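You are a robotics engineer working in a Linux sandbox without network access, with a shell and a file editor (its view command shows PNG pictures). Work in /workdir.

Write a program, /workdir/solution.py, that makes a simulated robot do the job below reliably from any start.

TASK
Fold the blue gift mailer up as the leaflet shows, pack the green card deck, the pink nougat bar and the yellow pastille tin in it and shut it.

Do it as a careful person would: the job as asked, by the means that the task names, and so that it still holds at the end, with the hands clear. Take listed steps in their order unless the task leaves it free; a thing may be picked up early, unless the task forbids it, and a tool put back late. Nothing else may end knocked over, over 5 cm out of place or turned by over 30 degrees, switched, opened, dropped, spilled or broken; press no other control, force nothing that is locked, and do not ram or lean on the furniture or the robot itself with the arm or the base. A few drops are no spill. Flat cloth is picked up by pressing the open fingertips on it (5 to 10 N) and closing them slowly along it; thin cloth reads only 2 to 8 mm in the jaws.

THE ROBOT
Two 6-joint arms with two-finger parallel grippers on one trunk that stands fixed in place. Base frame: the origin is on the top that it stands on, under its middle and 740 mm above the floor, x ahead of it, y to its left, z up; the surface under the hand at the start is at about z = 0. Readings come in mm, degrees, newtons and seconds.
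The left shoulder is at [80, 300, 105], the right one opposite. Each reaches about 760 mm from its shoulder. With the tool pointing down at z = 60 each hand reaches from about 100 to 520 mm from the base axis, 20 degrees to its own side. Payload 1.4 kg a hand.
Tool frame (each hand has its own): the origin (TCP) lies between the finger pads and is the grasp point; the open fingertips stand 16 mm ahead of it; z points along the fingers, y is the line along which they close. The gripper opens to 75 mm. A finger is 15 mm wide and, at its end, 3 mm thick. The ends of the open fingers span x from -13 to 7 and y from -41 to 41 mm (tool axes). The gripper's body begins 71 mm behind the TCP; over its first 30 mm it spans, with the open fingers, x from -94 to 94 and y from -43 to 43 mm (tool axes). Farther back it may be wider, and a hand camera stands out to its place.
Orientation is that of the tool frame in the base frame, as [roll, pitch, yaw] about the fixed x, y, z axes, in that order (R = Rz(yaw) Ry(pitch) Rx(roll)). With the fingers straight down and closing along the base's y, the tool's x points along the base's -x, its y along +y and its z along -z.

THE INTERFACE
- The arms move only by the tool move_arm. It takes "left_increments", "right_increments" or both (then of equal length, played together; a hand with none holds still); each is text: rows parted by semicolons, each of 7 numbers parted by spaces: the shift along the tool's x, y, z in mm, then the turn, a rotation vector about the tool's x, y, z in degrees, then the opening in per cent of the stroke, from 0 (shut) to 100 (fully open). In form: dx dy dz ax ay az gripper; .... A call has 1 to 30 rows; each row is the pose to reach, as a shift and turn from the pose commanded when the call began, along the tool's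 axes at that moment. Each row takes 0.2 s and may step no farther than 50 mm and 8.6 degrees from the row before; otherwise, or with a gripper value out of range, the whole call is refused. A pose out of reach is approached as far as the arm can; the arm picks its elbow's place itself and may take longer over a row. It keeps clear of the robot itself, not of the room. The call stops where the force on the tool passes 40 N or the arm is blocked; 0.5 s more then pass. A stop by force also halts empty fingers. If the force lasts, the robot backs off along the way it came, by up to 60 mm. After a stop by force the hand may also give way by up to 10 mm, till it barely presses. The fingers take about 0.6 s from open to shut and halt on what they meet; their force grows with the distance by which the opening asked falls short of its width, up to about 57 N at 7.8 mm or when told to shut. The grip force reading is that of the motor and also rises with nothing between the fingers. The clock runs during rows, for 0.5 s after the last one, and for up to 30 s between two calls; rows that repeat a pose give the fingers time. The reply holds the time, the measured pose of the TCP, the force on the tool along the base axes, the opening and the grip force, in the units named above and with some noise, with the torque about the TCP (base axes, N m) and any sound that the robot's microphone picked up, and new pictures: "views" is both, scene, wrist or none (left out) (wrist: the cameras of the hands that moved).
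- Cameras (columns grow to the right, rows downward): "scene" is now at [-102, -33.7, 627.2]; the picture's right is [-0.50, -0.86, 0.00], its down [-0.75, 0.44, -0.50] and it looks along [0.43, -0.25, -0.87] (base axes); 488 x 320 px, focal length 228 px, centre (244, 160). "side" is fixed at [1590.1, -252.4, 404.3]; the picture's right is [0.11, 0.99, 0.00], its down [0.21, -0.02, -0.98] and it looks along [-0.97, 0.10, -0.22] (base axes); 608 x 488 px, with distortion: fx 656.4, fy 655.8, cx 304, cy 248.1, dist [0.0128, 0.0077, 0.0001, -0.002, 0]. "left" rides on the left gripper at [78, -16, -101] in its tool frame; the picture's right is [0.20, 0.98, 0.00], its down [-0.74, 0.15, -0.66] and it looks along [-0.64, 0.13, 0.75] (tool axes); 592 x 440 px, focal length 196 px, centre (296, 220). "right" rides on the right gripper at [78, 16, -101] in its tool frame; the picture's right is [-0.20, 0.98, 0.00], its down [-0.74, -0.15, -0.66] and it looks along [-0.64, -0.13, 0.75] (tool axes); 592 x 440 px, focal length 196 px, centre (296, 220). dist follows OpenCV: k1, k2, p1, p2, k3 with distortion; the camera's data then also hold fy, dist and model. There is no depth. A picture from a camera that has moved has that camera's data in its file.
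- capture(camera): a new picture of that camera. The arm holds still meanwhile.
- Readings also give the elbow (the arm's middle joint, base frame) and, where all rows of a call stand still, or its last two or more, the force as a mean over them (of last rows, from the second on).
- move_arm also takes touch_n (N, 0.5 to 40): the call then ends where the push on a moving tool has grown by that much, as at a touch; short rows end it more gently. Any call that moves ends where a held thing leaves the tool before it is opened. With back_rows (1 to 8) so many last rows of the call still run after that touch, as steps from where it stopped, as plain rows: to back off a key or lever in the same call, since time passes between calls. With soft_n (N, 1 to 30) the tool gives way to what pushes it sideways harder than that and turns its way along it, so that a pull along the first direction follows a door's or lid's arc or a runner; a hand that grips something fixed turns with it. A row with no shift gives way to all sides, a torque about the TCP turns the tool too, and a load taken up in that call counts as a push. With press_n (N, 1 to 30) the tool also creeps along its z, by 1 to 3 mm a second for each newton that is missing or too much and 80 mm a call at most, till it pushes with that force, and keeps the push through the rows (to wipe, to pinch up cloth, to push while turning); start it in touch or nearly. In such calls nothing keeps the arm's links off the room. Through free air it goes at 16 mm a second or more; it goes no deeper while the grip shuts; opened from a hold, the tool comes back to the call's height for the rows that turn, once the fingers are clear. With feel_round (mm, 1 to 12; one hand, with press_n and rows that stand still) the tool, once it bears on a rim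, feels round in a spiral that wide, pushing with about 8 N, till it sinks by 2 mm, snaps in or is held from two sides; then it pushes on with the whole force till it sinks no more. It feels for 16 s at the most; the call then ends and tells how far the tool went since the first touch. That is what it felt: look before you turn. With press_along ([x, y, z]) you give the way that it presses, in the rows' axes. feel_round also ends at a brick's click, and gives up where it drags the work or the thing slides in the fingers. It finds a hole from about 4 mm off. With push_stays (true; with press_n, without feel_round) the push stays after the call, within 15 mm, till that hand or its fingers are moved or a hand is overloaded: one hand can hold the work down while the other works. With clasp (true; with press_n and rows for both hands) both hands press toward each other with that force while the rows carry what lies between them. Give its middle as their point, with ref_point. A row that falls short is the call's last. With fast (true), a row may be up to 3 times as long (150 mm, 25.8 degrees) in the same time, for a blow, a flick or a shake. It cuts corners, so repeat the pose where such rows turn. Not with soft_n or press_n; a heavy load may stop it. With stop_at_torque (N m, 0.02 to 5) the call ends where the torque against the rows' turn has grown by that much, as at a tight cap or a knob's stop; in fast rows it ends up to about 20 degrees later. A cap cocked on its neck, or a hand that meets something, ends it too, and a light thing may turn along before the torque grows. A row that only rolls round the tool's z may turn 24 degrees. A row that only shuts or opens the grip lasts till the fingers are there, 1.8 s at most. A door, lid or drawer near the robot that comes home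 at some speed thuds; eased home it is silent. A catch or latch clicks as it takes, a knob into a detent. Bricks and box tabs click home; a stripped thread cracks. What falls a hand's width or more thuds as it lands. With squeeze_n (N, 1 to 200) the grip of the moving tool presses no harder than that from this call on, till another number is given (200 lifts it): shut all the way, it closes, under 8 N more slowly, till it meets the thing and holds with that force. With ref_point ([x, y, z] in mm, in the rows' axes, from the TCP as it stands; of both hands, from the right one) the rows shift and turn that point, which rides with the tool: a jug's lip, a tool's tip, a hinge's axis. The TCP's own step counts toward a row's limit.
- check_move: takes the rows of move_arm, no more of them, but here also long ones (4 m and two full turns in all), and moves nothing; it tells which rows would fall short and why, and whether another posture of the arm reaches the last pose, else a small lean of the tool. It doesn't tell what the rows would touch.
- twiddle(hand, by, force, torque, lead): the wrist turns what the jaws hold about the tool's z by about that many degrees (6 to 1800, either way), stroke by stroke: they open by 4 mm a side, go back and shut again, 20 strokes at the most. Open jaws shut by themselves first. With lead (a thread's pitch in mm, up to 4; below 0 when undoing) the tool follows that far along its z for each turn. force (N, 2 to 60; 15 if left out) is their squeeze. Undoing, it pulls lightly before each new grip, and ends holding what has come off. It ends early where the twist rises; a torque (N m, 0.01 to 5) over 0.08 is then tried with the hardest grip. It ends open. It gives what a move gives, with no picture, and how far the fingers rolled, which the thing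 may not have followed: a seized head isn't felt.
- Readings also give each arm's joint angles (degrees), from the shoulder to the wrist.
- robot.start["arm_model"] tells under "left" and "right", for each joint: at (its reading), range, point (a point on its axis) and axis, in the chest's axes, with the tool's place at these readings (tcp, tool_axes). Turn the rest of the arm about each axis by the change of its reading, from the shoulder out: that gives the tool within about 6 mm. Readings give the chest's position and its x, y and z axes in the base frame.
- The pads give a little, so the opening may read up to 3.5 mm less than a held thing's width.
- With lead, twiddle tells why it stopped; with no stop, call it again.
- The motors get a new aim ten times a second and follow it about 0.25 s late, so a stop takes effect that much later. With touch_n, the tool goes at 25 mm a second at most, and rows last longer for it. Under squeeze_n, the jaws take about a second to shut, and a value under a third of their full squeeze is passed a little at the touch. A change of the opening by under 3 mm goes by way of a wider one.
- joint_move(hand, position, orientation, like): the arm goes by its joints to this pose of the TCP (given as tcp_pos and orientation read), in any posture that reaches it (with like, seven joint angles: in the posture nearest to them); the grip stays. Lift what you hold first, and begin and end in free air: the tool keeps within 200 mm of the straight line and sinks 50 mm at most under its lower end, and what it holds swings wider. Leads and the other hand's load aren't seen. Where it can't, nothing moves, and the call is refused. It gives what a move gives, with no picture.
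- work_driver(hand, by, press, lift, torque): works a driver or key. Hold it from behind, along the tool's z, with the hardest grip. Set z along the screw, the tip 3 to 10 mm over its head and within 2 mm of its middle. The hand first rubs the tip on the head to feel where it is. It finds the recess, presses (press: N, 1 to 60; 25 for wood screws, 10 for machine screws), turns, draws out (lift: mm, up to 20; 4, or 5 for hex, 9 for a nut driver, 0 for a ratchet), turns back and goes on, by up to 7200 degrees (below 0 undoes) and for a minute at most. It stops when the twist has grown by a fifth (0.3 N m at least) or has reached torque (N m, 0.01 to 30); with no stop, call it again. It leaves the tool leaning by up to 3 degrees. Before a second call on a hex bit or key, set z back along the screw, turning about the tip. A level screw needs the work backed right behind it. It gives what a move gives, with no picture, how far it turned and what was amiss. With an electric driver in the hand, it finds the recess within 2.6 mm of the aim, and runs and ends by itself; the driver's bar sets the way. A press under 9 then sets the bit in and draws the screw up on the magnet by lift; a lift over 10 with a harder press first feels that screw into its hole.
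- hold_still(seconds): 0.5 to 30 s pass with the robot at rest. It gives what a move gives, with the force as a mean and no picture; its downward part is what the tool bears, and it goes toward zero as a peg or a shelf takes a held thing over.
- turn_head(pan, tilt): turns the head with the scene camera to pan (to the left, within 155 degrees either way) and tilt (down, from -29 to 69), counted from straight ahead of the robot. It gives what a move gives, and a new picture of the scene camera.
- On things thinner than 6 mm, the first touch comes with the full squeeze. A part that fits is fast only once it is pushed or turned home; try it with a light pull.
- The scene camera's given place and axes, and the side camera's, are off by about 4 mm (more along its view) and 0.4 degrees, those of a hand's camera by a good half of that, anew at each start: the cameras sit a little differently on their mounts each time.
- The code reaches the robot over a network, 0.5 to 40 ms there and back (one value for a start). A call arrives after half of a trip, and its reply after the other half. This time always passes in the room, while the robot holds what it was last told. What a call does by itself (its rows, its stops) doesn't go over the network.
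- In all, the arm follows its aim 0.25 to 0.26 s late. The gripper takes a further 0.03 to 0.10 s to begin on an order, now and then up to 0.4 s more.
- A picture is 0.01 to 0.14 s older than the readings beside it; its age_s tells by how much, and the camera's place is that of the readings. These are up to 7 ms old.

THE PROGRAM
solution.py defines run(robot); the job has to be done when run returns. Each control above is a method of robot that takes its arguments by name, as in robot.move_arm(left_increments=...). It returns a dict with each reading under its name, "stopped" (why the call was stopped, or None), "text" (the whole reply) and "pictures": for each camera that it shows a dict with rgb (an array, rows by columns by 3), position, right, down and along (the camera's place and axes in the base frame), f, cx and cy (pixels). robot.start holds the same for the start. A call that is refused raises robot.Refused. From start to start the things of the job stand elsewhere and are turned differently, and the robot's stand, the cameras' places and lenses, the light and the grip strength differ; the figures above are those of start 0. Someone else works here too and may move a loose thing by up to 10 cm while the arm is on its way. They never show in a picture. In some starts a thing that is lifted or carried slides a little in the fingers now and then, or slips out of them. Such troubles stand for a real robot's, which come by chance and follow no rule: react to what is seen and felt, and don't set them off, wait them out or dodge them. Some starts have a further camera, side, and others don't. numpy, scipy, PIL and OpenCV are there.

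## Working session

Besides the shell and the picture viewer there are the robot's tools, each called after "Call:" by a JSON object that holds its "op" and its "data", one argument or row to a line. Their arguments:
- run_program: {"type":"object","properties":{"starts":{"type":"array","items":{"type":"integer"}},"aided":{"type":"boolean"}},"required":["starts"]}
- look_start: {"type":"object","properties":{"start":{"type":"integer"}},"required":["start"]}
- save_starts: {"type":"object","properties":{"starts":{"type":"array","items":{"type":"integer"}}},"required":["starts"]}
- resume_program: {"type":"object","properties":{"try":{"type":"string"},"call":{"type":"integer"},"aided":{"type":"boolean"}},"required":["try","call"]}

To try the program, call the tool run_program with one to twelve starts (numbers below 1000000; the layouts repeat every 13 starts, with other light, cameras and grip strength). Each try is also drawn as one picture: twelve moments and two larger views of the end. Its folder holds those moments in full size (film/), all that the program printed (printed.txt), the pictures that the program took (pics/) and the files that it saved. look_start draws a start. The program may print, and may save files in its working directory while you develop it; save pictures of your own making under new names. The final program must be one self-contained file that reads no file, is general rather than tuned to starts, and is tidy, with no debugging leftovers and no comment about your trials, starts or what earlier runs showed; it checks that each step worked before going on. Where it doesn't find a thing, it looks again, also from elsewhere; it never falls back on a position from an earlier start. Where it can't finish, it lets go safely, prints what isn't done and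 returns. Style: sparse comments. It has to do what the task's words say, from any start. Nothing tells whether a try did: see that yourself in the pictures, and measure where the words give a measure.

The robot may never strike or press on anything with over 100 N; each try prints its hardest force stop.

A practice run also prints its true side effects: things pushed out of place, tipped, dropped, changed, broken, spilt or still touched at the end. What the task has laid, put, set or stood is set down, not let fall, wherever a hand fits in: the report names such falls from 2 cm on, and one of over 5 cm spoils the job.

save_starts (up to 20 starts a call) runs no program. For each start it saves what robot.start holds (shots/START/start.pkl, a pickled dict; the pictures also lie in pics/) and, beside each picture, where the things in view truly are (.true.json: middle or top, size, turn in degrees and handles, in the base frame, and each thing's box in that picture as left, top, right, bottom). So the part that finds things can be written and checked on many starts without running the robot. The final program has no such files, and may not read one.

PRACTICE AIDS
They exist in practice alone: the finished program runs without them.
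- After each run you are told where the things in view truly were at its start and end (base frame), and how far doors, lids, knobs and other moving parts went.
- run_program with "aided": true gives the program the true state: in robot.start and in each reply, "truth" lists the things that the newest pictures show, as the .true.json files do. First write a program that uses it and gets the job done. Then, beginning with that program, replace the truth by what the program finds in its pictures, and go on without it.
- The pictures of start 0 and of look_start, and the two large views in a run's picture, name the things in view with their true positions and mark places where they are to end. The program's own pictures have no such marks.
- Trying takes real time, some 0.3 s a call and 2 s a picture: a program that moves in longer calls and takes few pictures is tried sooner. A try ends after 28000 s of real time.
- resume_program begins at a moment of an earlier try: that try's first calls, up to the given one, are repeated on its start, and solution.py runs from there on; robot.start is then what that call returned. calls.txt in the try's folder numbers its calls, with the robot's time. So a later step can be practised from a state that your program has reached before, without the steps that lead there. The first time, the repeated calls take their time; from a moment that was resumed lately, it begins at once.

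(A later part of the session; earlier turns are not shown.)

```bash
cd /workdir; cat src/f_sides.py src/h_run.py dev/p1.py; cat rs so film mk
```

```text
# ---------------------------------------------------------------- ears and side walls

STATION = {"right": planar(220, 35, -88), "left": planar(220, -35, -92)}
# A right hand's azimuth, lean and spin at the start and at the end of folding each ear.
EAR_ATTITUDES = {"back": ((160, 63, 212), (149, 56, 165)), "front": ((160, 25, 150), (160, 25, 150))}


def fold_ear(rig, hand, wall):
    belief, ear, own = rig.belief, f"right {wall} ear", f"{hand} {wall} ear"
    first, last = np.array(EAR_ATTITUDES[wall])

    def pose(angle):
        attitude = tool((0, 0, 0), *first + (last - first) * max(0, angle) / 140)
        spot = (126, 97 if wall == "back" else -97)
        return belief.box @ mirrored(hand, against([ear], {**belief.angles, ear: angle}, spot, attitude))

    for most in (142, 148, 152):
        start = belief.angles[own] - 16
        rig.travel(hand, pose(start) @ shift(z=-30), 0)
        check(rig, hand, moved=1)
        rig.go(hand, *[Step(pose(angle), speed=70) for angle in np.linspace(start, most, 9)], Step(wait=2),
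               *[Step(pose(angle)) for angle in (120, 95, 70, 55)], Step(pose(55) @ shift(z=-35)))
        if gauge(rig, own, (0, 100), hand, "scene") > 64:
            return
    raise Trouble(f"the {own} does not stay in")


def under_side(angle):
    """The shut right hand under the far end of the side wall's three panels."""
    share = np.clip(angle / 70, 0, 1)
    attitude = blend(tool((0, 0, 0), 160, 45, 300), turn(22 * X) @ tool((0, 0, 0), 180, 25, -90), share)
    return against(["right inner"], {"right outer": angle}, (235 - 8 * share, 30 - 45 * share), attitude)


def rolling(angle):
    """Pose and opening with which the right hand has turned the inner wall over the top by this angle."""
    lean, radius = np.interp(angle, (110, 165), (25, 0)), np.interp(angle, (0, 180), (58, 50))
    x, z = 90 - radius * sin(angle) + 5 * cos(angle), 75 + radius * cos(angle) + 5 * sin(angle)
    opening = (96 - x) / cos(lean)
    return shift(x, -15, z) @ turn(22 * X) @ tool((0, 0, 0), 180, lean, -90) @ shift(y=-opening / 2), opening


def raise_side(rig, hand):
    belief, holder, box = rig.belief, OTHER[hand], rig.belief.box
    hold, roll = by_lid(rig, holder), turn(-8 * Y, -93 * X)
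    low = mirrored(hand, roll @ under_side(0))
    rig.travel(hand, box @ shift(30 * SIGN[hand], 0, -12) @ low, 0)
    rig.go(holder, hold(box @ turn(-8 * SIGN[hand] * Y, -93 * SIGN[hand] * X), 80))
    rig.move({holder: [Step(), Step(), hold(box, 75)],
              hand: [Step(box @ shift(z=-12) @ low), Step(box @ low),
                     *[Step(box @ mirrored(hand, under_side(angle)), speed=80) for angle in range(20, 91, 10)]]})
    belief.expect("back", 75, 4)
    for wall in EAR_ATTITUDES:
        belief.expect(f"{hand} {wall} ear", 90, 3)
    if gauge(rig, f"{hand} outer", (0, 100), "scene", *HANDS) < 75:
        raise Trouble(f"the {hand} wall did not come up")
    rig.go(holder, by_lid(rig, holder)(belief.box, 89, 3))
    belief.expect("back", 89, 3)


def roll_side(rig, hand):
    belief, box = rig.belief, rig.belief.box
    course = [rolling(angle) for angle in range(0, 181, 15)]
    rig.go(hand, *[Step(box @ mirrored(hand, pose), opening, 60) for pose, opening in course], Step(opening=0, wait=1),
           squeeze_n=20)
    rig.go(hand, Step(opening=30), Step(rig.goal(hand) @ shift(z=-75)))
    for crease in ("outer", "top", "inner"):
        belief.expect(f"{hand} {crease}", 90, 2)
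    belief.expect("front", 86, 4)
    check(rig, "scene", *HANDS, moved=3)


def take_lid(rig, hand):
    def grip():
        return rig.belief.panels()["lid"] @ mirrored(hand, LID_GRIP)

    rig.travel(hand, grip() @ shift(z=-75), 30)
    check(rig, hand, moved=1)
    rig.go(hand, Step(grip() @ shift(z=-70)), Step(grip()), Step(opening=0, wait=0.6), squeeze_n=40)


def leave_lid(rig, hand):
    rig.go(hand, Step(opening=30, wait=0.4), Step(rig.goal(hand) @ shift(z=-80)))


def fold_ears(rig, hand):
    holder = OTHER[hand]
    rig.go("left", by_lid(rig, "left")(STATION[hand], 82 if hand == "right" else 89))
    rig.belief.expect_box(STATION[hand], 4)
    if holder == "right":
        take_lid(rig, "right")
        leave_lid(rig, "left")
    for wall in EAR_ATTITUDES:
        fold_ear(rig, hand, wall)


def build_side(rig, hand):
    raise_side(rig, hand)
    roll_side(rig, hand)


# ---------------------------------------------------------------- the job

STAGES = [("find the mailer", survey),
          ("fold the front wall up", raise_front),
          ("fold the back wall up", raise_back),
          ("fold the right ears in", lambda rig: fold_ears(rig, "right")),
          ("roll the right wall", lambda rig: build_side(rig, "right")),
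          ("fold the left ears in", lambda rig: fold_ears(rig, "left")),
          ("roll the left wall", lambda rig: build_side(rig, "left"))]


def run(robot):
    rig = Rig(robot)
    for index, (_, stage) in enumerate(STAGES):
        try:
            stage(rig)
        except (Trouble, robot.Refused) as trouble:
            print(f"Stopped because {trouble}. Not done: " + "; ".join(name for name, _ in STAGES[index:]))
            return

def raise_back(rig):
    belief = rig.belief
    get_under_lid(rig)
    box = belief.box
    room = rig.room("right", 0, rig.obstacles(belief.panels({"back": 95}), ["base"]),
                    belief.aim("left", box @ under_lid(95))[0], floor=-20)
    pin_down(rig, rig.best(BASE_PINS, lambda pin: rig.ease("right", [box @ pin], room), 15)[1])
    belief.expect("back", 4, 2)
    belief.expect("lid", 2, 2)
    check(rig, "scene", *HANDS, moved=6)
    for back in (15, 30, 45, 60, 72, 85, 95, 102, 108, 102, 95, 85, 72, 62, 50):
        rig.go("left", Step(belief.box @ under_lid(back)))
    belief.expect("lid", 10, 8)
    gauge(rig, "back", (0, 90), "scene", "left")
STAGES[2] = ("back", lambda rig: raise_back(rig))
#!/usr/bin/env python
"""replica run: rs seed [first [last]] [k=v sim options] ; film via ./film"""
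import sys,os,glob,pickle
os.environ['OMP_NUM_THREADS']=os.environ['OPENBLAS_NUM_THREADS']='1'
sys.path.insert(0,'/workdir/dev'); import sim
sim.cv2.setNumThreads(1)
a=[x for x in sys.argv[1:] if '=' not in x]; kw={k:eval(v) for k,v in(x.split('=') for x in sys.argv[1:] if '=' in x)}
seed=int(a[0]); first=int(a[1]) if a[1:] else 0; last=int(a[2]) if a[2:] else 99; d=f'/workdir/tmp/s{seed}'; os.makedirs(d,exist_ok=True)
G={}
for f in sorted(glob.glob('/workdir/src/*.py'))+([kw.pop('x')] if 'x' in kw else [])+['/workdir/dev/trace.py']: exec(compile(open(f).read(),f,'exec'),G)
G['DEV'].update(dir=d,first=first,last=last,moves=kw.pop('moves',0))
if first:
    s=sim.Sim.__new__(sim.Sim); s.__dict__=pickle.load(open(f'{d}/sim{first}.pkl','rb')); s.__dict__.update(kw); s.start=s.reply(); G['DEV']['state']=open(f'{d}/state{first}.pkl','rb').read()
else:
    for f in glob.glob(d+'/*'): os.remove(f)
    s=sim.Sim(seed,**kw)
s.film=[s.d.time,.2]; s.frames=[]; G['run'](s); pickle.dump(s.__dict__,open(d+'/end.pkl','wb'))
#!/bin/bash
# so seed|rundir stage : compact log
f=tmp/s$1/out.txt; [ -f $f ] || f=$(ls runs/$1*/out.txt | tail -1)
grep -A900 "== ${2:-0} " $f | grep -v '^ *[<>] gauge' | tail -n ${3:-60} | sed 's/  */ /g;s/\[ /[/g' | cut -c1-${4:-200}
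#!/usr/bin/env python
"""film seed t0 t1 n [ex,ey,ez (box frame eye)] [ax,ay,az] [f]"""
import sys,pickle; sys.path.insert(0,'/workdir/dev'); from sim import *
a=sys.argv; s=Sim.__new__(Sim); s.__dict__=pickle.load(open(f'/workdir/tmp/s{a[1]}/end.pkl','rb')); ims=[]; B=None
for t in np.linspace(float(a[2]),float(a[3]),int(a[4])):
    tt,q=min(s.frames,key=lambda f:abs(f[0]-t)); s.d.qpos[:]=q; mujoco.mj_kinematics(s.m,s.d)
    if B is None: B=s.body('base'); B=planar(*B[:2,3],-90)
    im=s.view(apply(B,eval(a[5]) if a[5:] else (200,-420,330)),apply(B,eval(a[6]) if a[6:] else (0,0,60)),float(a[7]) if a[7:] else 330,340,260).copy(); cv2.putText(im,'%.1f'%tt,(4,14),0,.5,(255,255,0)); ims.append(im)
while len(ims)%4: ims.append(im*0)
cv2.imwrite('/workdir/tmp/a.png',np.vstack([np.hstack(ims[i:i+4]) for i in range(0,len(ims),4)])[...,::-1])
#!/usr/bin/env python
"""mk [final | first last [rundir]] [at=call] [x=extra.py] [moves=1]"""
import sys,glob,pickle
a=[x for x in sys.argv[1:] if '=' not in x]; kw=dict(x.split('=') for x in sys.argv[1:] if '=' in x)
s=''.join(open(f).read() for f in sorted(glob.glob('/workdir/src/*.py')))
if a!=['final']:
    s+=(open(kw['x']).read() if 'x' in kw else '')+open('/workdir/dev/trace.py').read()+f"DEV.update(first={a[0]},last={a[1]},moves={kw.get('moves',0)})\n"
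    if a[2:]:
        d=f'/workdir/runs/{a[2]}'
        if 'at' in kw:
            n=int(kw['at']); st=max((x for x in(pickle.load(open(f,'rb')) for f in glob.glob(d+'/state*.pkl')) if x['n']<=n),key=lambda x:x['n'])
            for r in pickle.load(open(d+'/log.pkl','rb')):
                if r['n']>n: break
                st['belief']['mean']=r['mean']; st.update(n=r['n'],asked=r['asked'],openings=r.get('openings') or {h:r[h+'_opening'] for h in('left','right')},**r.get('more',{}))
                if r['cov'] is not None: st['belief']['cov']=r['cov'].astype(float)
        else: st=pickle.load(open(f'{d}/state{a[0]}.pkl','rb'))
        s+=f"DEV['state']={pickle.dumps(st)!r}\n"; print('resume at call',st['n'])
open('/workdir/solution.py','w').write(s)
```

```bash
cd /workdir; cat src/c_rig.py; sed -n 75,212p src/a_geom.py
```

```text
# ---------------------------------------------------------------- moving

# A goal is a pose, reached on a straight line, or six joint angles, or None to stay.
Step = namedtuple("Step", "goal opening speed wait", defaults=(None, None, 100, 0))
ROW = 0.2
STIFFNESS = 1000 * np.array([300, 400, 440, 60, 18, 15])
REST = np.array([-25.0, -20, 112, 72, 90, 0])


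def tool(tip, azimuth, lean=0.0, spin=0.0):
    """A hand whose fingers lean from straight down towards the azimuth. With no spin its camera is on top."""
    return shift(*tip) @ turn(azimuth * Z) @ turn(-lean * Y) @ turn(180 * X) @ turn(spin * Z)


def mirrored(hand, pose):
    """The left hand's counterpart of a right hand's pose in the mailer's frame."""
    return pose if hand == "right" else np.diag([-1, 1, 1, 1]) @ pose @ np.diag([1, -1, 1, 1])


FINGER_BALLS = np.array([[0, 1, -4, 4], [-4, 2, -16, 8], [-3, 3, -31, 8], [-20, 3, -31, 8], [-5, 6, -49, 11],
                         [-22, 6, -49, 11], [-39, 6, -51, 11], [-7, 10, -69, 14], [-32, 10, -69, 14],
                         [-57, 10, -70, 14], [-81, 10, -79, 14]], float)
PALM_BALLS = np.array([[x, y, -95, 20] for x in (-79, -56, -32, -9) for y in (-26, 0, 26)]
                      + [[-45, 0, z, 35] for z in (-130, -158, -186)] + [[20, 0, -132, 15], [45, 0, -132, 15]], float)


def arm_balls(hand, q, tip, opening):
    """Spheres that fill a hand and its arm; those of the fingers come first."""
    finger = FINGER_BALLS + [0, opening / 2, 0, 0]
    balls = np.vstack([finger, finger * [1, -1, 1, 1], PALM_BALLS, [83, 16 * SIGN[hand], -127, 28]])
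    chain = links(hand, q)
    arm = [apply(chain[3], [(0, 0, -WRIST), (20, 0, -35), (48, 0, 0)]),
           apply(chain[1], [(-60, 0, z) for z in range(0, 250, 50)]),
           apply(chain[0], [(0, 0, z) for z in range(0, 270, 53)])]
    return np.vstack([np.c_[apply(tip, balls[:, :3]), balls[:, 3]], np.c_[np.vstack(arm), np.full(14, 38)]])


def slab(pose, corners):
    low, high = corners.min(0), corners.max(0)
    return pose @ shift(*(low + high) / 2), (high - low) / 2


def strips(name):
    """Slabs that together cover a panel; a wing's slanted edge takes several."""
    edge = SAMPLES[OWNERS == list(PANELS).index(name)]
    bounds = np.linspace(edge[:, 0].min(), edge[:, 0].max(), 6 if "wing" in name else 2)
    return [slab(np.eye(4), edge[(edge[:, 0] > a - 2) & (edge[:, 0] < b + 2)]) for a, b in zip(bounds, bounds[1:])]


STRIPS = [(name, *strip) for name in PANELS for strip in strips(name)]
FEET = np.array([[0, 0, 0], *[shoulder(hand) * [1, 1, 0] for hand in HANDS]])
BODY = [slab(shift(30) @ turn(-19.5 * Y), cuboid((-15, 15), (-15, 15), (0, 640))),
        slab(np.eye(4), cuboid((-42, 42), (-42, 42), (0, 50))),
        *[slab(shift(*foot), cuboid((-42, 42), (-42, 42), (0, 140))) for foot in FEET[1:]]]


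class Rig:
    """The robot with what it believes about itself and the things round it."""

    def __init__(self, robot):
        self.robot, self.reply, self.belief = robot, dict(robot.start), Belief()
        self.asked = {hand: self.joints(hand) for hand in HANDS}
        self.openings = {hand: self.width(hand) for hand in HANDS}
        self.adrift = set(HANDS)
        self.fixtures = list(BODY)
        self.items, self.loads, self.packed = {}, {}, []
        self.table = None
        self.clicks = 0
        self.random = np.random.default_rng(0)

    def joints(self, hand):
        return np.delete(self.reply[hand + "_joint angles"], 2)

    def width(self, hand):
        return self.reply[hand + "_opening"]

    def force(self, hand):
        return np.array(self.reply[hand + "_contact_force"])

    def pose(self, hand):
        return self.belief.hand(hand, self.joints(hand))

    def goal(self, hand):
        return self.belief.hand(hand, self.asked[hand])

    def call(self, control, **arguments):
        """Uses one of the robot's controls and returns the views that come with the reply."""
        reply = getattr(self.robot, control)(**arguments)
        self.reply = {**{key: self.reply[key] for key in self.robot.start}, **reply}
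        self.clicks += "click" in reply["text"]
        state = [{hand: read(hand) for hand in HANDS} for read in (self.joints, self.width)]
        return [self.belief.mount(View(name, picture, *state))
                for name, picture in (reply.get("pictures") or {}).items() if name in PART]

    def look(self, *cameras):
        return [view for camera in cameras for view in self.call("capture", camera=camera)]

    def rows(self, plans):
        """Joint angles and openings, row by row; the hands take their n-th steps together."""
        rows = {hand: [(self.asked[hand], self.openings[hand])] for hand in plans}
        for steps in itertools.zip_longest(*plans.values(), fillvalue=Step()):
            courses, count = [], 1
            for hand, step in zip(plans, steps):
                course = self.course(hand, rows[hand][-1][0], step.goal)
                marks = [links(hand, course(share))[4] for share in np.linspace(0, 1, 7)]
                for a, b in zip(marks, marks[1:]):
                    way = max(norm((b - a)[:3, 3]), min(5.8, step.speed / 20) * norm(turn_of(inv(a) @ b)))
                    count = max(count, int(np.ceil(6 * way / (step.speed * ROW))))
                courses.append(course)
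            for hand, step, course in zip(plans, steps, courses):
                opening = rows[hand][-1][1]
                change = 0 if step.opening is None else step.opening - opening
                levels = max(1, abs(change) // 3.2)
                rows[hand] += [(course(i / count), opening + change * np.ceil(levels * i / count) / levels)
                               for i in range(1, count + 1)]
                rows[hand] += rows[hand][-1:] * round(max(s.wait for s in steps) / ROW)
        return rows

    def reach(self, hand, goal):
        q, margin = (goal, 1) if goal.ndim == 1 else self.belief.aim(hand, goal)
        if margin < 0:
            raise Trouble(f"the {hand} hand cannot reach its place")
        return q

    def course(self, hand, q, goal):
        if goal is None or goal.ndim == 1:
            return lambda share: q if goal is None else q + share * (goal - q)
        start = self.belief.hand(hand, q)
        return lambda share: self.reach(hand, blend(start, goal, share))

    def increments(self, hand, rows):
        back, lines = inv(links(hand, self.asked[hand])[4] @ TIP_TO_TCP), []
        for q, opening in rows:
            change = back @ links(hand, q)[4] @ TIP_TO_TCP
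            row = *change[:3, 3], *turn_of(change), np.clip(100 * opening / STROKE, 0, 100)
            lines.append(" ".join(f"{value:.3f}" for value in row))
        return "; ".join(lines)

    def move(self, plans, **options):
        """Plays lists of steps by hand. A row that falls short in clear space is asked again with a slight lean."""
        rows, spare = self.rows(plans), 10
        while (count := min(31, *map(len, rows.values())) - 1) > 0:
            texts = {hand + "_increments": self.increments(hand, rows[hand][1:count + 1]) for hand in plans}
            for hand in plans:
                self.asked[hand], self.openings[hand] = rows[hand][count]
            self.call("move_arm", **texts, **options)
            short = {key.split()[0]: int(re.search(r"\d+", text)[0])
                     for key, text in self.reply.items() if "out of reach" in key}
            for hand in plans:
                rows[hand] = rows[hand][min([count, *short.values()]):]
                self.asked[hand], self.openings[hand] = rows[hand][0]
                if self.reply["stopped"] or hand in short:
                    self.asked[hand] = self.joints(hand) - self.give(
                        hand, self.joints(hand), self.force(hand), self.reply[hand + "_wrist_torque"], TIP_TO_TCP)
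                    self.adrift.add(hand)
            spare -= len(short)
            if self.reply["stopped"] or spare < 0 or any(
                    self.room(hand, self.width(hand), [], floor=-99)(rows[hand][0][0]) < 5 for hand in short):
                raise Trouble(f"a move ended early: {self.reply['stopped'] or 'out of reach'}")
            for hand in plans if short else ():
                q, opening = rows[hand][0]
                leaning = q + self.random.normal(0, [0, 0, 0, 0.1, 0.1, 0.3])
                rows[hand][:1] = [(via, opening) for via in np.linspace(self.asked[hand], leaning, 3)]

    def go(self, hand, *steps, **options):
        self.move({hand: steps}, **options)

    def anchor(self, hand):
        """Makes the robot's commanded pose known again after a stop."""
        if hand in self.adrift:
            tcp = links(hand, self.asked[hand])[4] @ TIP_TO_TCP
            angles = Rotation.from_matrix(tcp[:3, :3]).as_euler("xyz", degrees=True)
            with contextlib.suppress(self.robot.Refused):
                self.call("joint_move", hand=hand, position=tcp[:3, 3].tolist(), orientation=angles.tolist())
                self.adrift.remove(hand)

    def obstacles(self, panels=None, skip=()):
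        panels = self.belief.panels() if panels is None else panels
        return (self.fixtures + [(panels[name] @ pose, half) for name, pose, half in STRIPS if name not in skip]
                + [slab(pose, item_corners(name)) for name, pose in self.items.items() if name not in skip])

    def room(self, hand, opening, obstacles=None, other_q=None, floor=0.0, berth=1.0):
        """A function that tells how clear of everything an arm is at given joint angles."""
        other = OTHER[hand]
        other_q = self.asked[other] if other_q is None else other_q
        theirs = arm_balls(other, other_q, self.belief.hand(other, other_q), self.openings[other])
        slabs = [(shift(z=floor - 500), [2000, 2000, 500])] + (self.obstacles() if obstacles is None else obstacles)
        backs, halves = inv([pose for pose, _ in slabs]), np.array([half for _, half in slabs])

        def clearance(q):
            tip = self.belief.hand(hand, q)
            balls = arm_balls(hand, q, tip, opening)[:-6]
            if hand in self.loads:
                load = cuboid((-0.4, 0, 0.4), (-0.35, 0.35), (0,)) * ITEMS[self.loads[hand]]
                balls = np.vstack([balls, np.c_[apply(tip, load), np.full(len(load), 16)]])
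            local = balls[:, :3] @ backs[:, :3, :3].transpose(0, 2, 1) + backs[:, None, :3, 3]
            things = norm(np.maximum(abs(local) - halves[:, None], 0), axis=2) - balls[:, 3]
            arms = norm(balls[:, :3] - theirs[:, None, :3], axis=2) - theirs[:, 3:] - balls[:, 3]
            return min(things.min(), arms.min() / berth, 2 * body_gap(hand, q) + 4)
        return clearance

    def route(self, hand, end, clearance):
        """Joint angles to pass through on a clear way to the end."""
        start = self.asked[hand]
        needs = [(q, clearance(q) - 3) for q in (start, end)]

        def free(q):
            return clearance(q) > min(14, *(need + abs(q - near).max() / 4 for near, need in needs))

        def open_way(a, b):
            shares = np.linspace(0, 1, 3 + int((abs(b - a) * [2, 2, 2, 1.3, 1, 0.7]).max() / 4))[1:-1]
            return all(free(a + share * (b - a)) for share in self.random.permutation(shares))

        if open_way(start, end):
            return [end]
        trees = [[[start]], [[end]]]
        for attempt in range(1500):
            spread = min(1.5, 0.3 + attempt / 100) * np.array([20, 18, 18, 22, 22, 25])
            via = start + self.random.uniform() * (end - start) + self.random.normal([0, -0.7, 0, 0, 0, 0]) * spread
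            via = np.clip(via, np.maximum(LOW + 4, [-70, -30, 40, -90, 0, -120]), HIGH - 4)
            if not free(via):
                continue
            joined = [next((way + [via] for way in sorted(tree, key=lambda w: norm(w[-1] - via) + 30 * len(w))[:3]
                            if open_way(way[-1], via)), None) for tree in trees]
            if all(joined):
                return joined[0][1:] + joined[1][-2::-1]
            for tree, way in zip(trees, joined):
                tree += [way] if way else []
        raise Trouble(f"the {hand} hand finds no clear way")

    def travel(self, hand, goal, opening=None):
        """Goes through free air to a pose or to joint angles."""
        end, opening = self.reach(hand, goal), self.openings[hand] if opening is None else opening
        if abs(end - self.asked[hand]).max() < 0.01 and opening == self.openings[hand]:
            return
        way = self.route(hand, end, self.room(hand, self.width(hand) if hand in self.loads else opening, berth=3))
        self.go(hand, Step(opening=opening), *[Step(q, speed=220) for q in way])
        self.anchor(hand)

    def rest(self):
        for hand in sorted(HANDS, key=lambda hand: self.asked[hand][1]):
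            self.travel(hand, REST)

    def ease(self, hand, poses, clearance=None):
        """The least of the joint margins and clearances at these poses."""
        least = np.inf
        for pose in poses:
            q, margin = self.belief.aim(hand, pose)
            least = min(least, 2 * margin, clearance(q) if clearance and margin > 0 else 2 * body_gap(hand, q) + 4)
            if least < -10:
                break
        return least

    def best(self, options, score, enough=10):
        """The first option that scores enough, or else the one that scores most."""
        scored = []
        for option in options:
            scored.append((score(option), option))
            if scored[-1][0] >= enough:
                break
        if not scored:
            raise Trouble("there is no room to work")
        return max(scored, key=lambda pair: pair[0])

    @staticmethod
    def give(hand, q, force, torque=(0, 0, 0), point=np.eye(4)):
        """How far the soft joints give under a force and a torque at a point of the hand."""
        here, *nudged = [links(hand, q + d)[4] @ point for d in 0.01 * np.eye(7, 6, -1)]
        work = [np.degrees((pose - here)[:3, 3] @ force) + 1000 * turn_of(pose @ inv(here)) @ torque for pose in nudged]
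        return np.degrees(work) / 0.01 / STIFFNESS

    def pushing(self, hand, pose, force):
        """The pose to ask of the soft arm so that it stays at a pose while it exerts a force."""
        q = self.belief.aim(hand, pose)[0]
        return self.belief.hand(hand, q + self.give(hand, q, force))

    def touch(self, hand, pose, level):
        """Lowers the fingertips from just above a pose onto a surface at a known level. Returns the pose on it."""
        idle, tips = self.force(hand)[2], cuboid((-5, 5), np.array([-1, 1]) * (self.width(hand) / 2 + 1.5), (0,))
        pose = shift(z=level - apply(pose, tips)[:, 2].min()) @ pose
        for depth in range(0, 21, 3):
            self.go(hand, Step(self.pushing(hand, shift(z=-depth) @ pose, -8 * Z), speed=40))
            if self.force(hand)[2] - idle > 5 and (self.pose(hand) - self.goal(hand))[2, 3] > 2:
                break
        else:
            raise Trouble(f"the {hand} hand feels nothing under it")
        q, sunk = self.joints(hand), level - (1.8 if self.width(hand) > 5 else 0.5)
        self.belief.learn(hand, lambda e: apply(self.belief.hand(hand, q, e), tips)[:, 2].min() - sunk, 0.4)
        return pose

    def press(self, hand, pose, level, force):
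        """Pushes straight down on a surface with about that force."""
        pose = self.touch(hand, pose, level)
        self.go(hand, Step(self.pushing(hand, pose, -force * Z), speed=40))
        if force > 15:
            self.go(hand, Step(self.pushing(hand, pose, self.force(hand) * [0.8, 0.8, 0] - force * Z), speed=40))
    pose[:3, 3] += share * (b[:3, 3] - a[:3, 3])
    return pose


def cuboid(xs, ys, zs):
    return np.array(list(itertools.product(xs, ys, zs)), float)


def to_segment(points, a, b):
    share = np.clip((points - a) @ (b - a) / ((b - a) @ (b - a)), 0, 1)
    return norm(points - a - share[:, None] * (b - a), axis=1)


# ---------------------------------------------------------------- the arms

LOW = np.array([-148.0, -88, 2, -88, 2, -118])
HIGH = np.array([173.0, 118, 175, 88, 178, 118])
UPPER, FORE, WRIST = 264.0, np.array([-60.0, 0, 245]), 74.0
WRIST_TO_TIP = np.array([45.0, 0, 182.3])
TIP_TO_TCP = shift(-1, 0, -16)
STROKE = 75.0
MAST = [(30 * X, 600 * Z - 182 * X, 21), (0 * Z, 80 * Z, 36)]
# Sections of a finger: z, least x and thickness.
FINGER = [(0, -5, 1.5), (-16, -15, 3.5), (-27, -25, 5.5), (-56, -57, 16), (-70, -93, 21), (-80, -93, 21)]
# Spheres round the camera, the wrist and the housing, which the robot keeps off its own body.
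BULK = np.array([(77, 0, -117, 38), (-45, 0, -180, 42)]
                + [(x, s * y, -86, 32) for x, y in ((-75, 34), (-45, 48), (-10, 32)) for s in (1, -1)], float)


def shoulder(hand):
    return np.array([60.0, -300 * SIGN[hand], 105.1])


def links(hand, q):
    """Poses of the shoulder, elbow, forearm's end, wrist and fingertips."""
    s = SIGN[hand]
    chain = [shift(*shoulder(hand)) @ turn(s * q[0] * Z) @ shift(20) @ turn(q[1] * Y)]
    chain.append(chain[-1] @ shift(z=UPPER) @ turn(q[2] * Y))
    chain.append(chain[-1] @ shift(*FORE) @ turn(q[3] * Y))
    chain.append(chain[-1] @ shift(z=WRIST))
    chain.append(chain[-1] @ turn(s * (q[4] - 90) * X) @ turn(s * q[5] * Z) @ shift(*WRIST_TO_TIP))
    return chain


def solve(hand, pose):
    """Joint angles for a pose, and how far they keep from the limits."""
    s = SIGN[hand]
    wrist = apply(pose, -WRIST_TO_TIP) - shoulder(hand)
    swing = heading(wrist)
    back = turn(-swing * Z)
    rest = back @ pose
    pitch = heading(rest[[2, 0], 2]) % 360
    rest = turn(-pitch * Y) @ rest
    side = heading([rest[2, 2], -rest[1, 2]])
    roll = heading((turn(-side * X) @ rest)[:2, 0])
    x, _, z = apply(back, wrist) - [20 + WRIST * sin(pitch), 0, WRIST * cos(pitch)]
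    span, fore = np.hypot(x, z), norm(FORE)
    bend = np.degrees(np.arccos(np.clip((span ** 2 - UPPER ** 2 - fore ** 2) / (2 * UPPER * fore), -1, 1)))
    lift = heading([z, x]) - heading([UPPER + fore * cos(bend), fore * sin(bend)])
    elbow = bend - heading(FORE[[2, 0]])
    q = np.array([s * swing, lift, elbow, pitch - lift - elbow, 90 + s * side, s * roll])
    return q, min((q - LOW).min(), (HIGH - q).min(), (UPPER + fore - 6 - span) / 2)


def body_gap(hand, q):
    """Clearance of the hand from its own arm and from the mast."""
    chain = links(hand, q)
    balls = apply(chain[4], BULK[:, :3])
    bars = [(chain[0][:3, 3], chain[1][:3, 3], 36), (shoulder(hand) * [1, 1, 0], shoulder(hand), 54), *MAST]
    return min((to_segment(balls, a, b) - BULK[:, 3] - radius).min() for a, b, radius in bars)


def hand_shapes(hand, opening):
    """Corners of the convex parts of a hand in its own frame."""
    shapes = []
    for s, sections in itertools.product((1, -1), (FINGER[:4], FINGER[3:])):
        shapes.append(np.vstack([cuboid((x, 5 - z / 40), (s * opening / 2, s * (opening / 2 + thick)), (z,))
                                 for z, x, thick in sections]))
    shapes.append(cuboid((-95, 7), (-43, 43), (-111, -80)))
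    shapes.append(np.array([(32 * cos(a) - 45, 32 * sin(a), z) for a in range(0, 360, 45) for z in (-215, -111)]))
    shapes.append(cuboid((66, 100), (-20, 20), (-145, -110)) + 16 * SIGN[hand] * Y)
    shapes.append(cuboid((-20, 70), (-5, 5), (-140, -125)) + 10 * SIGN[hand] * Y)
    return shapes


def arm_shapes(hand, q):
    chain = links(hand, q)
    return [apply(chain[0], cuboid((-34, 34), (-36, 36), (-40, UPPER))),
            apply(chain[1], cuboid((-90, 34), (-42, 42), (-34, 60))),
            apply(chain[1], cuboid((-92, -28), (-34, 34), (0, 275))),
            apply(chain[3], cuboid((-32, 78), (-34, 34), (-WRIST - 30, 32))),
            cuboid((-42, 42), (-42, 42), (-105, 0)) + shoulder(hand)]


# ---------------------------------------------------------------- the mailer

CARD = 3.0
PIVOT = CARD / 2


def make_panels():
    """name: parent, point on the crease, axis of the crease, outline in the flat blank."""
    def whole(half):
        return half + [(-x, y) for x, y in half[::-1]]

    ear = [(90, 57), (135, 56.5), (140, 61), (140, 108), (117, 124), (90, 124.5)]
    wing = [(82, 129), (95, 131), (108, 136), (120, 144.5), (133, 156), (146.5, 172), (146.5, 202.5), (82, 225)]
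    tuck = [(79.5, 231.6), (79.5, 273), (77.5, 283), (72.5, 290.5), (65, 295.7), (56, 297.5)]
    panels = {"base": (None, (0, 0), X, whole([(93, -54), (93, 54)])),
              "front": ("base", (0, -54), -X, whole([(90, -127), (90, -54)])),
              "back": ("base", (0, 54), X, whole([(90, 54), (90, 127)])),
              "lid": ("back", (0, 127), X, whole([(83, 127), (83, 231.6)])),
              "tuck": ("lid", (0, 231.6), X, whole(tuck))}
    for side, s in SIGN.items():
        for name, parent, outline in (
                ("front ear", "front", [(x, -y) for x, y in ear[::-1]]),
                ("back ear", "back", ear),
                ("wing", "lid", wing),
                ("outer", "base", [(93, -54), (166.4, -54), (166.4, 54), (93, 54)]),
                ("top", f"{side} outer", [(166.4, -51), (173, -51), (173, 51), (166.4, 51)]),
                ("inner", f"{side} top", [(173, -51), (243.5, -48), (243.5, 48), (173, 51)])):
            panels[f"{side} {name}"] = (parent, (s * outline[0][0], 0), -s * Y, [(s * x, y) for x, y in outline[::s]])
    return {name: (parent, np.array([*point, PIVOT]), axis, np.array([(x, y, PIVOT) for x, y in outline]))
            for name, (parent, point, axis, outline) in panels.items()}


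PANELS = make_panels()
CREASES = list(PANELS)[1:]
ITEMS = {"green card deck": (88, 57, 16), "pink nougat bar": (115, 36, 16), "yellow pastille tin": (75, 50, 16)}


def fold(angles, base=np.eye(4)):
    """For each panel, the pose that takes it from the flat blank to where these angles put it."""
    poses = {"base": base}
    for name in CREASES:
        parent, point, axis, _ = PANELS[name]
        poses[name] = poses[parent] @ turn(angles.get(name, 0) * axis, point)
    return poses
```

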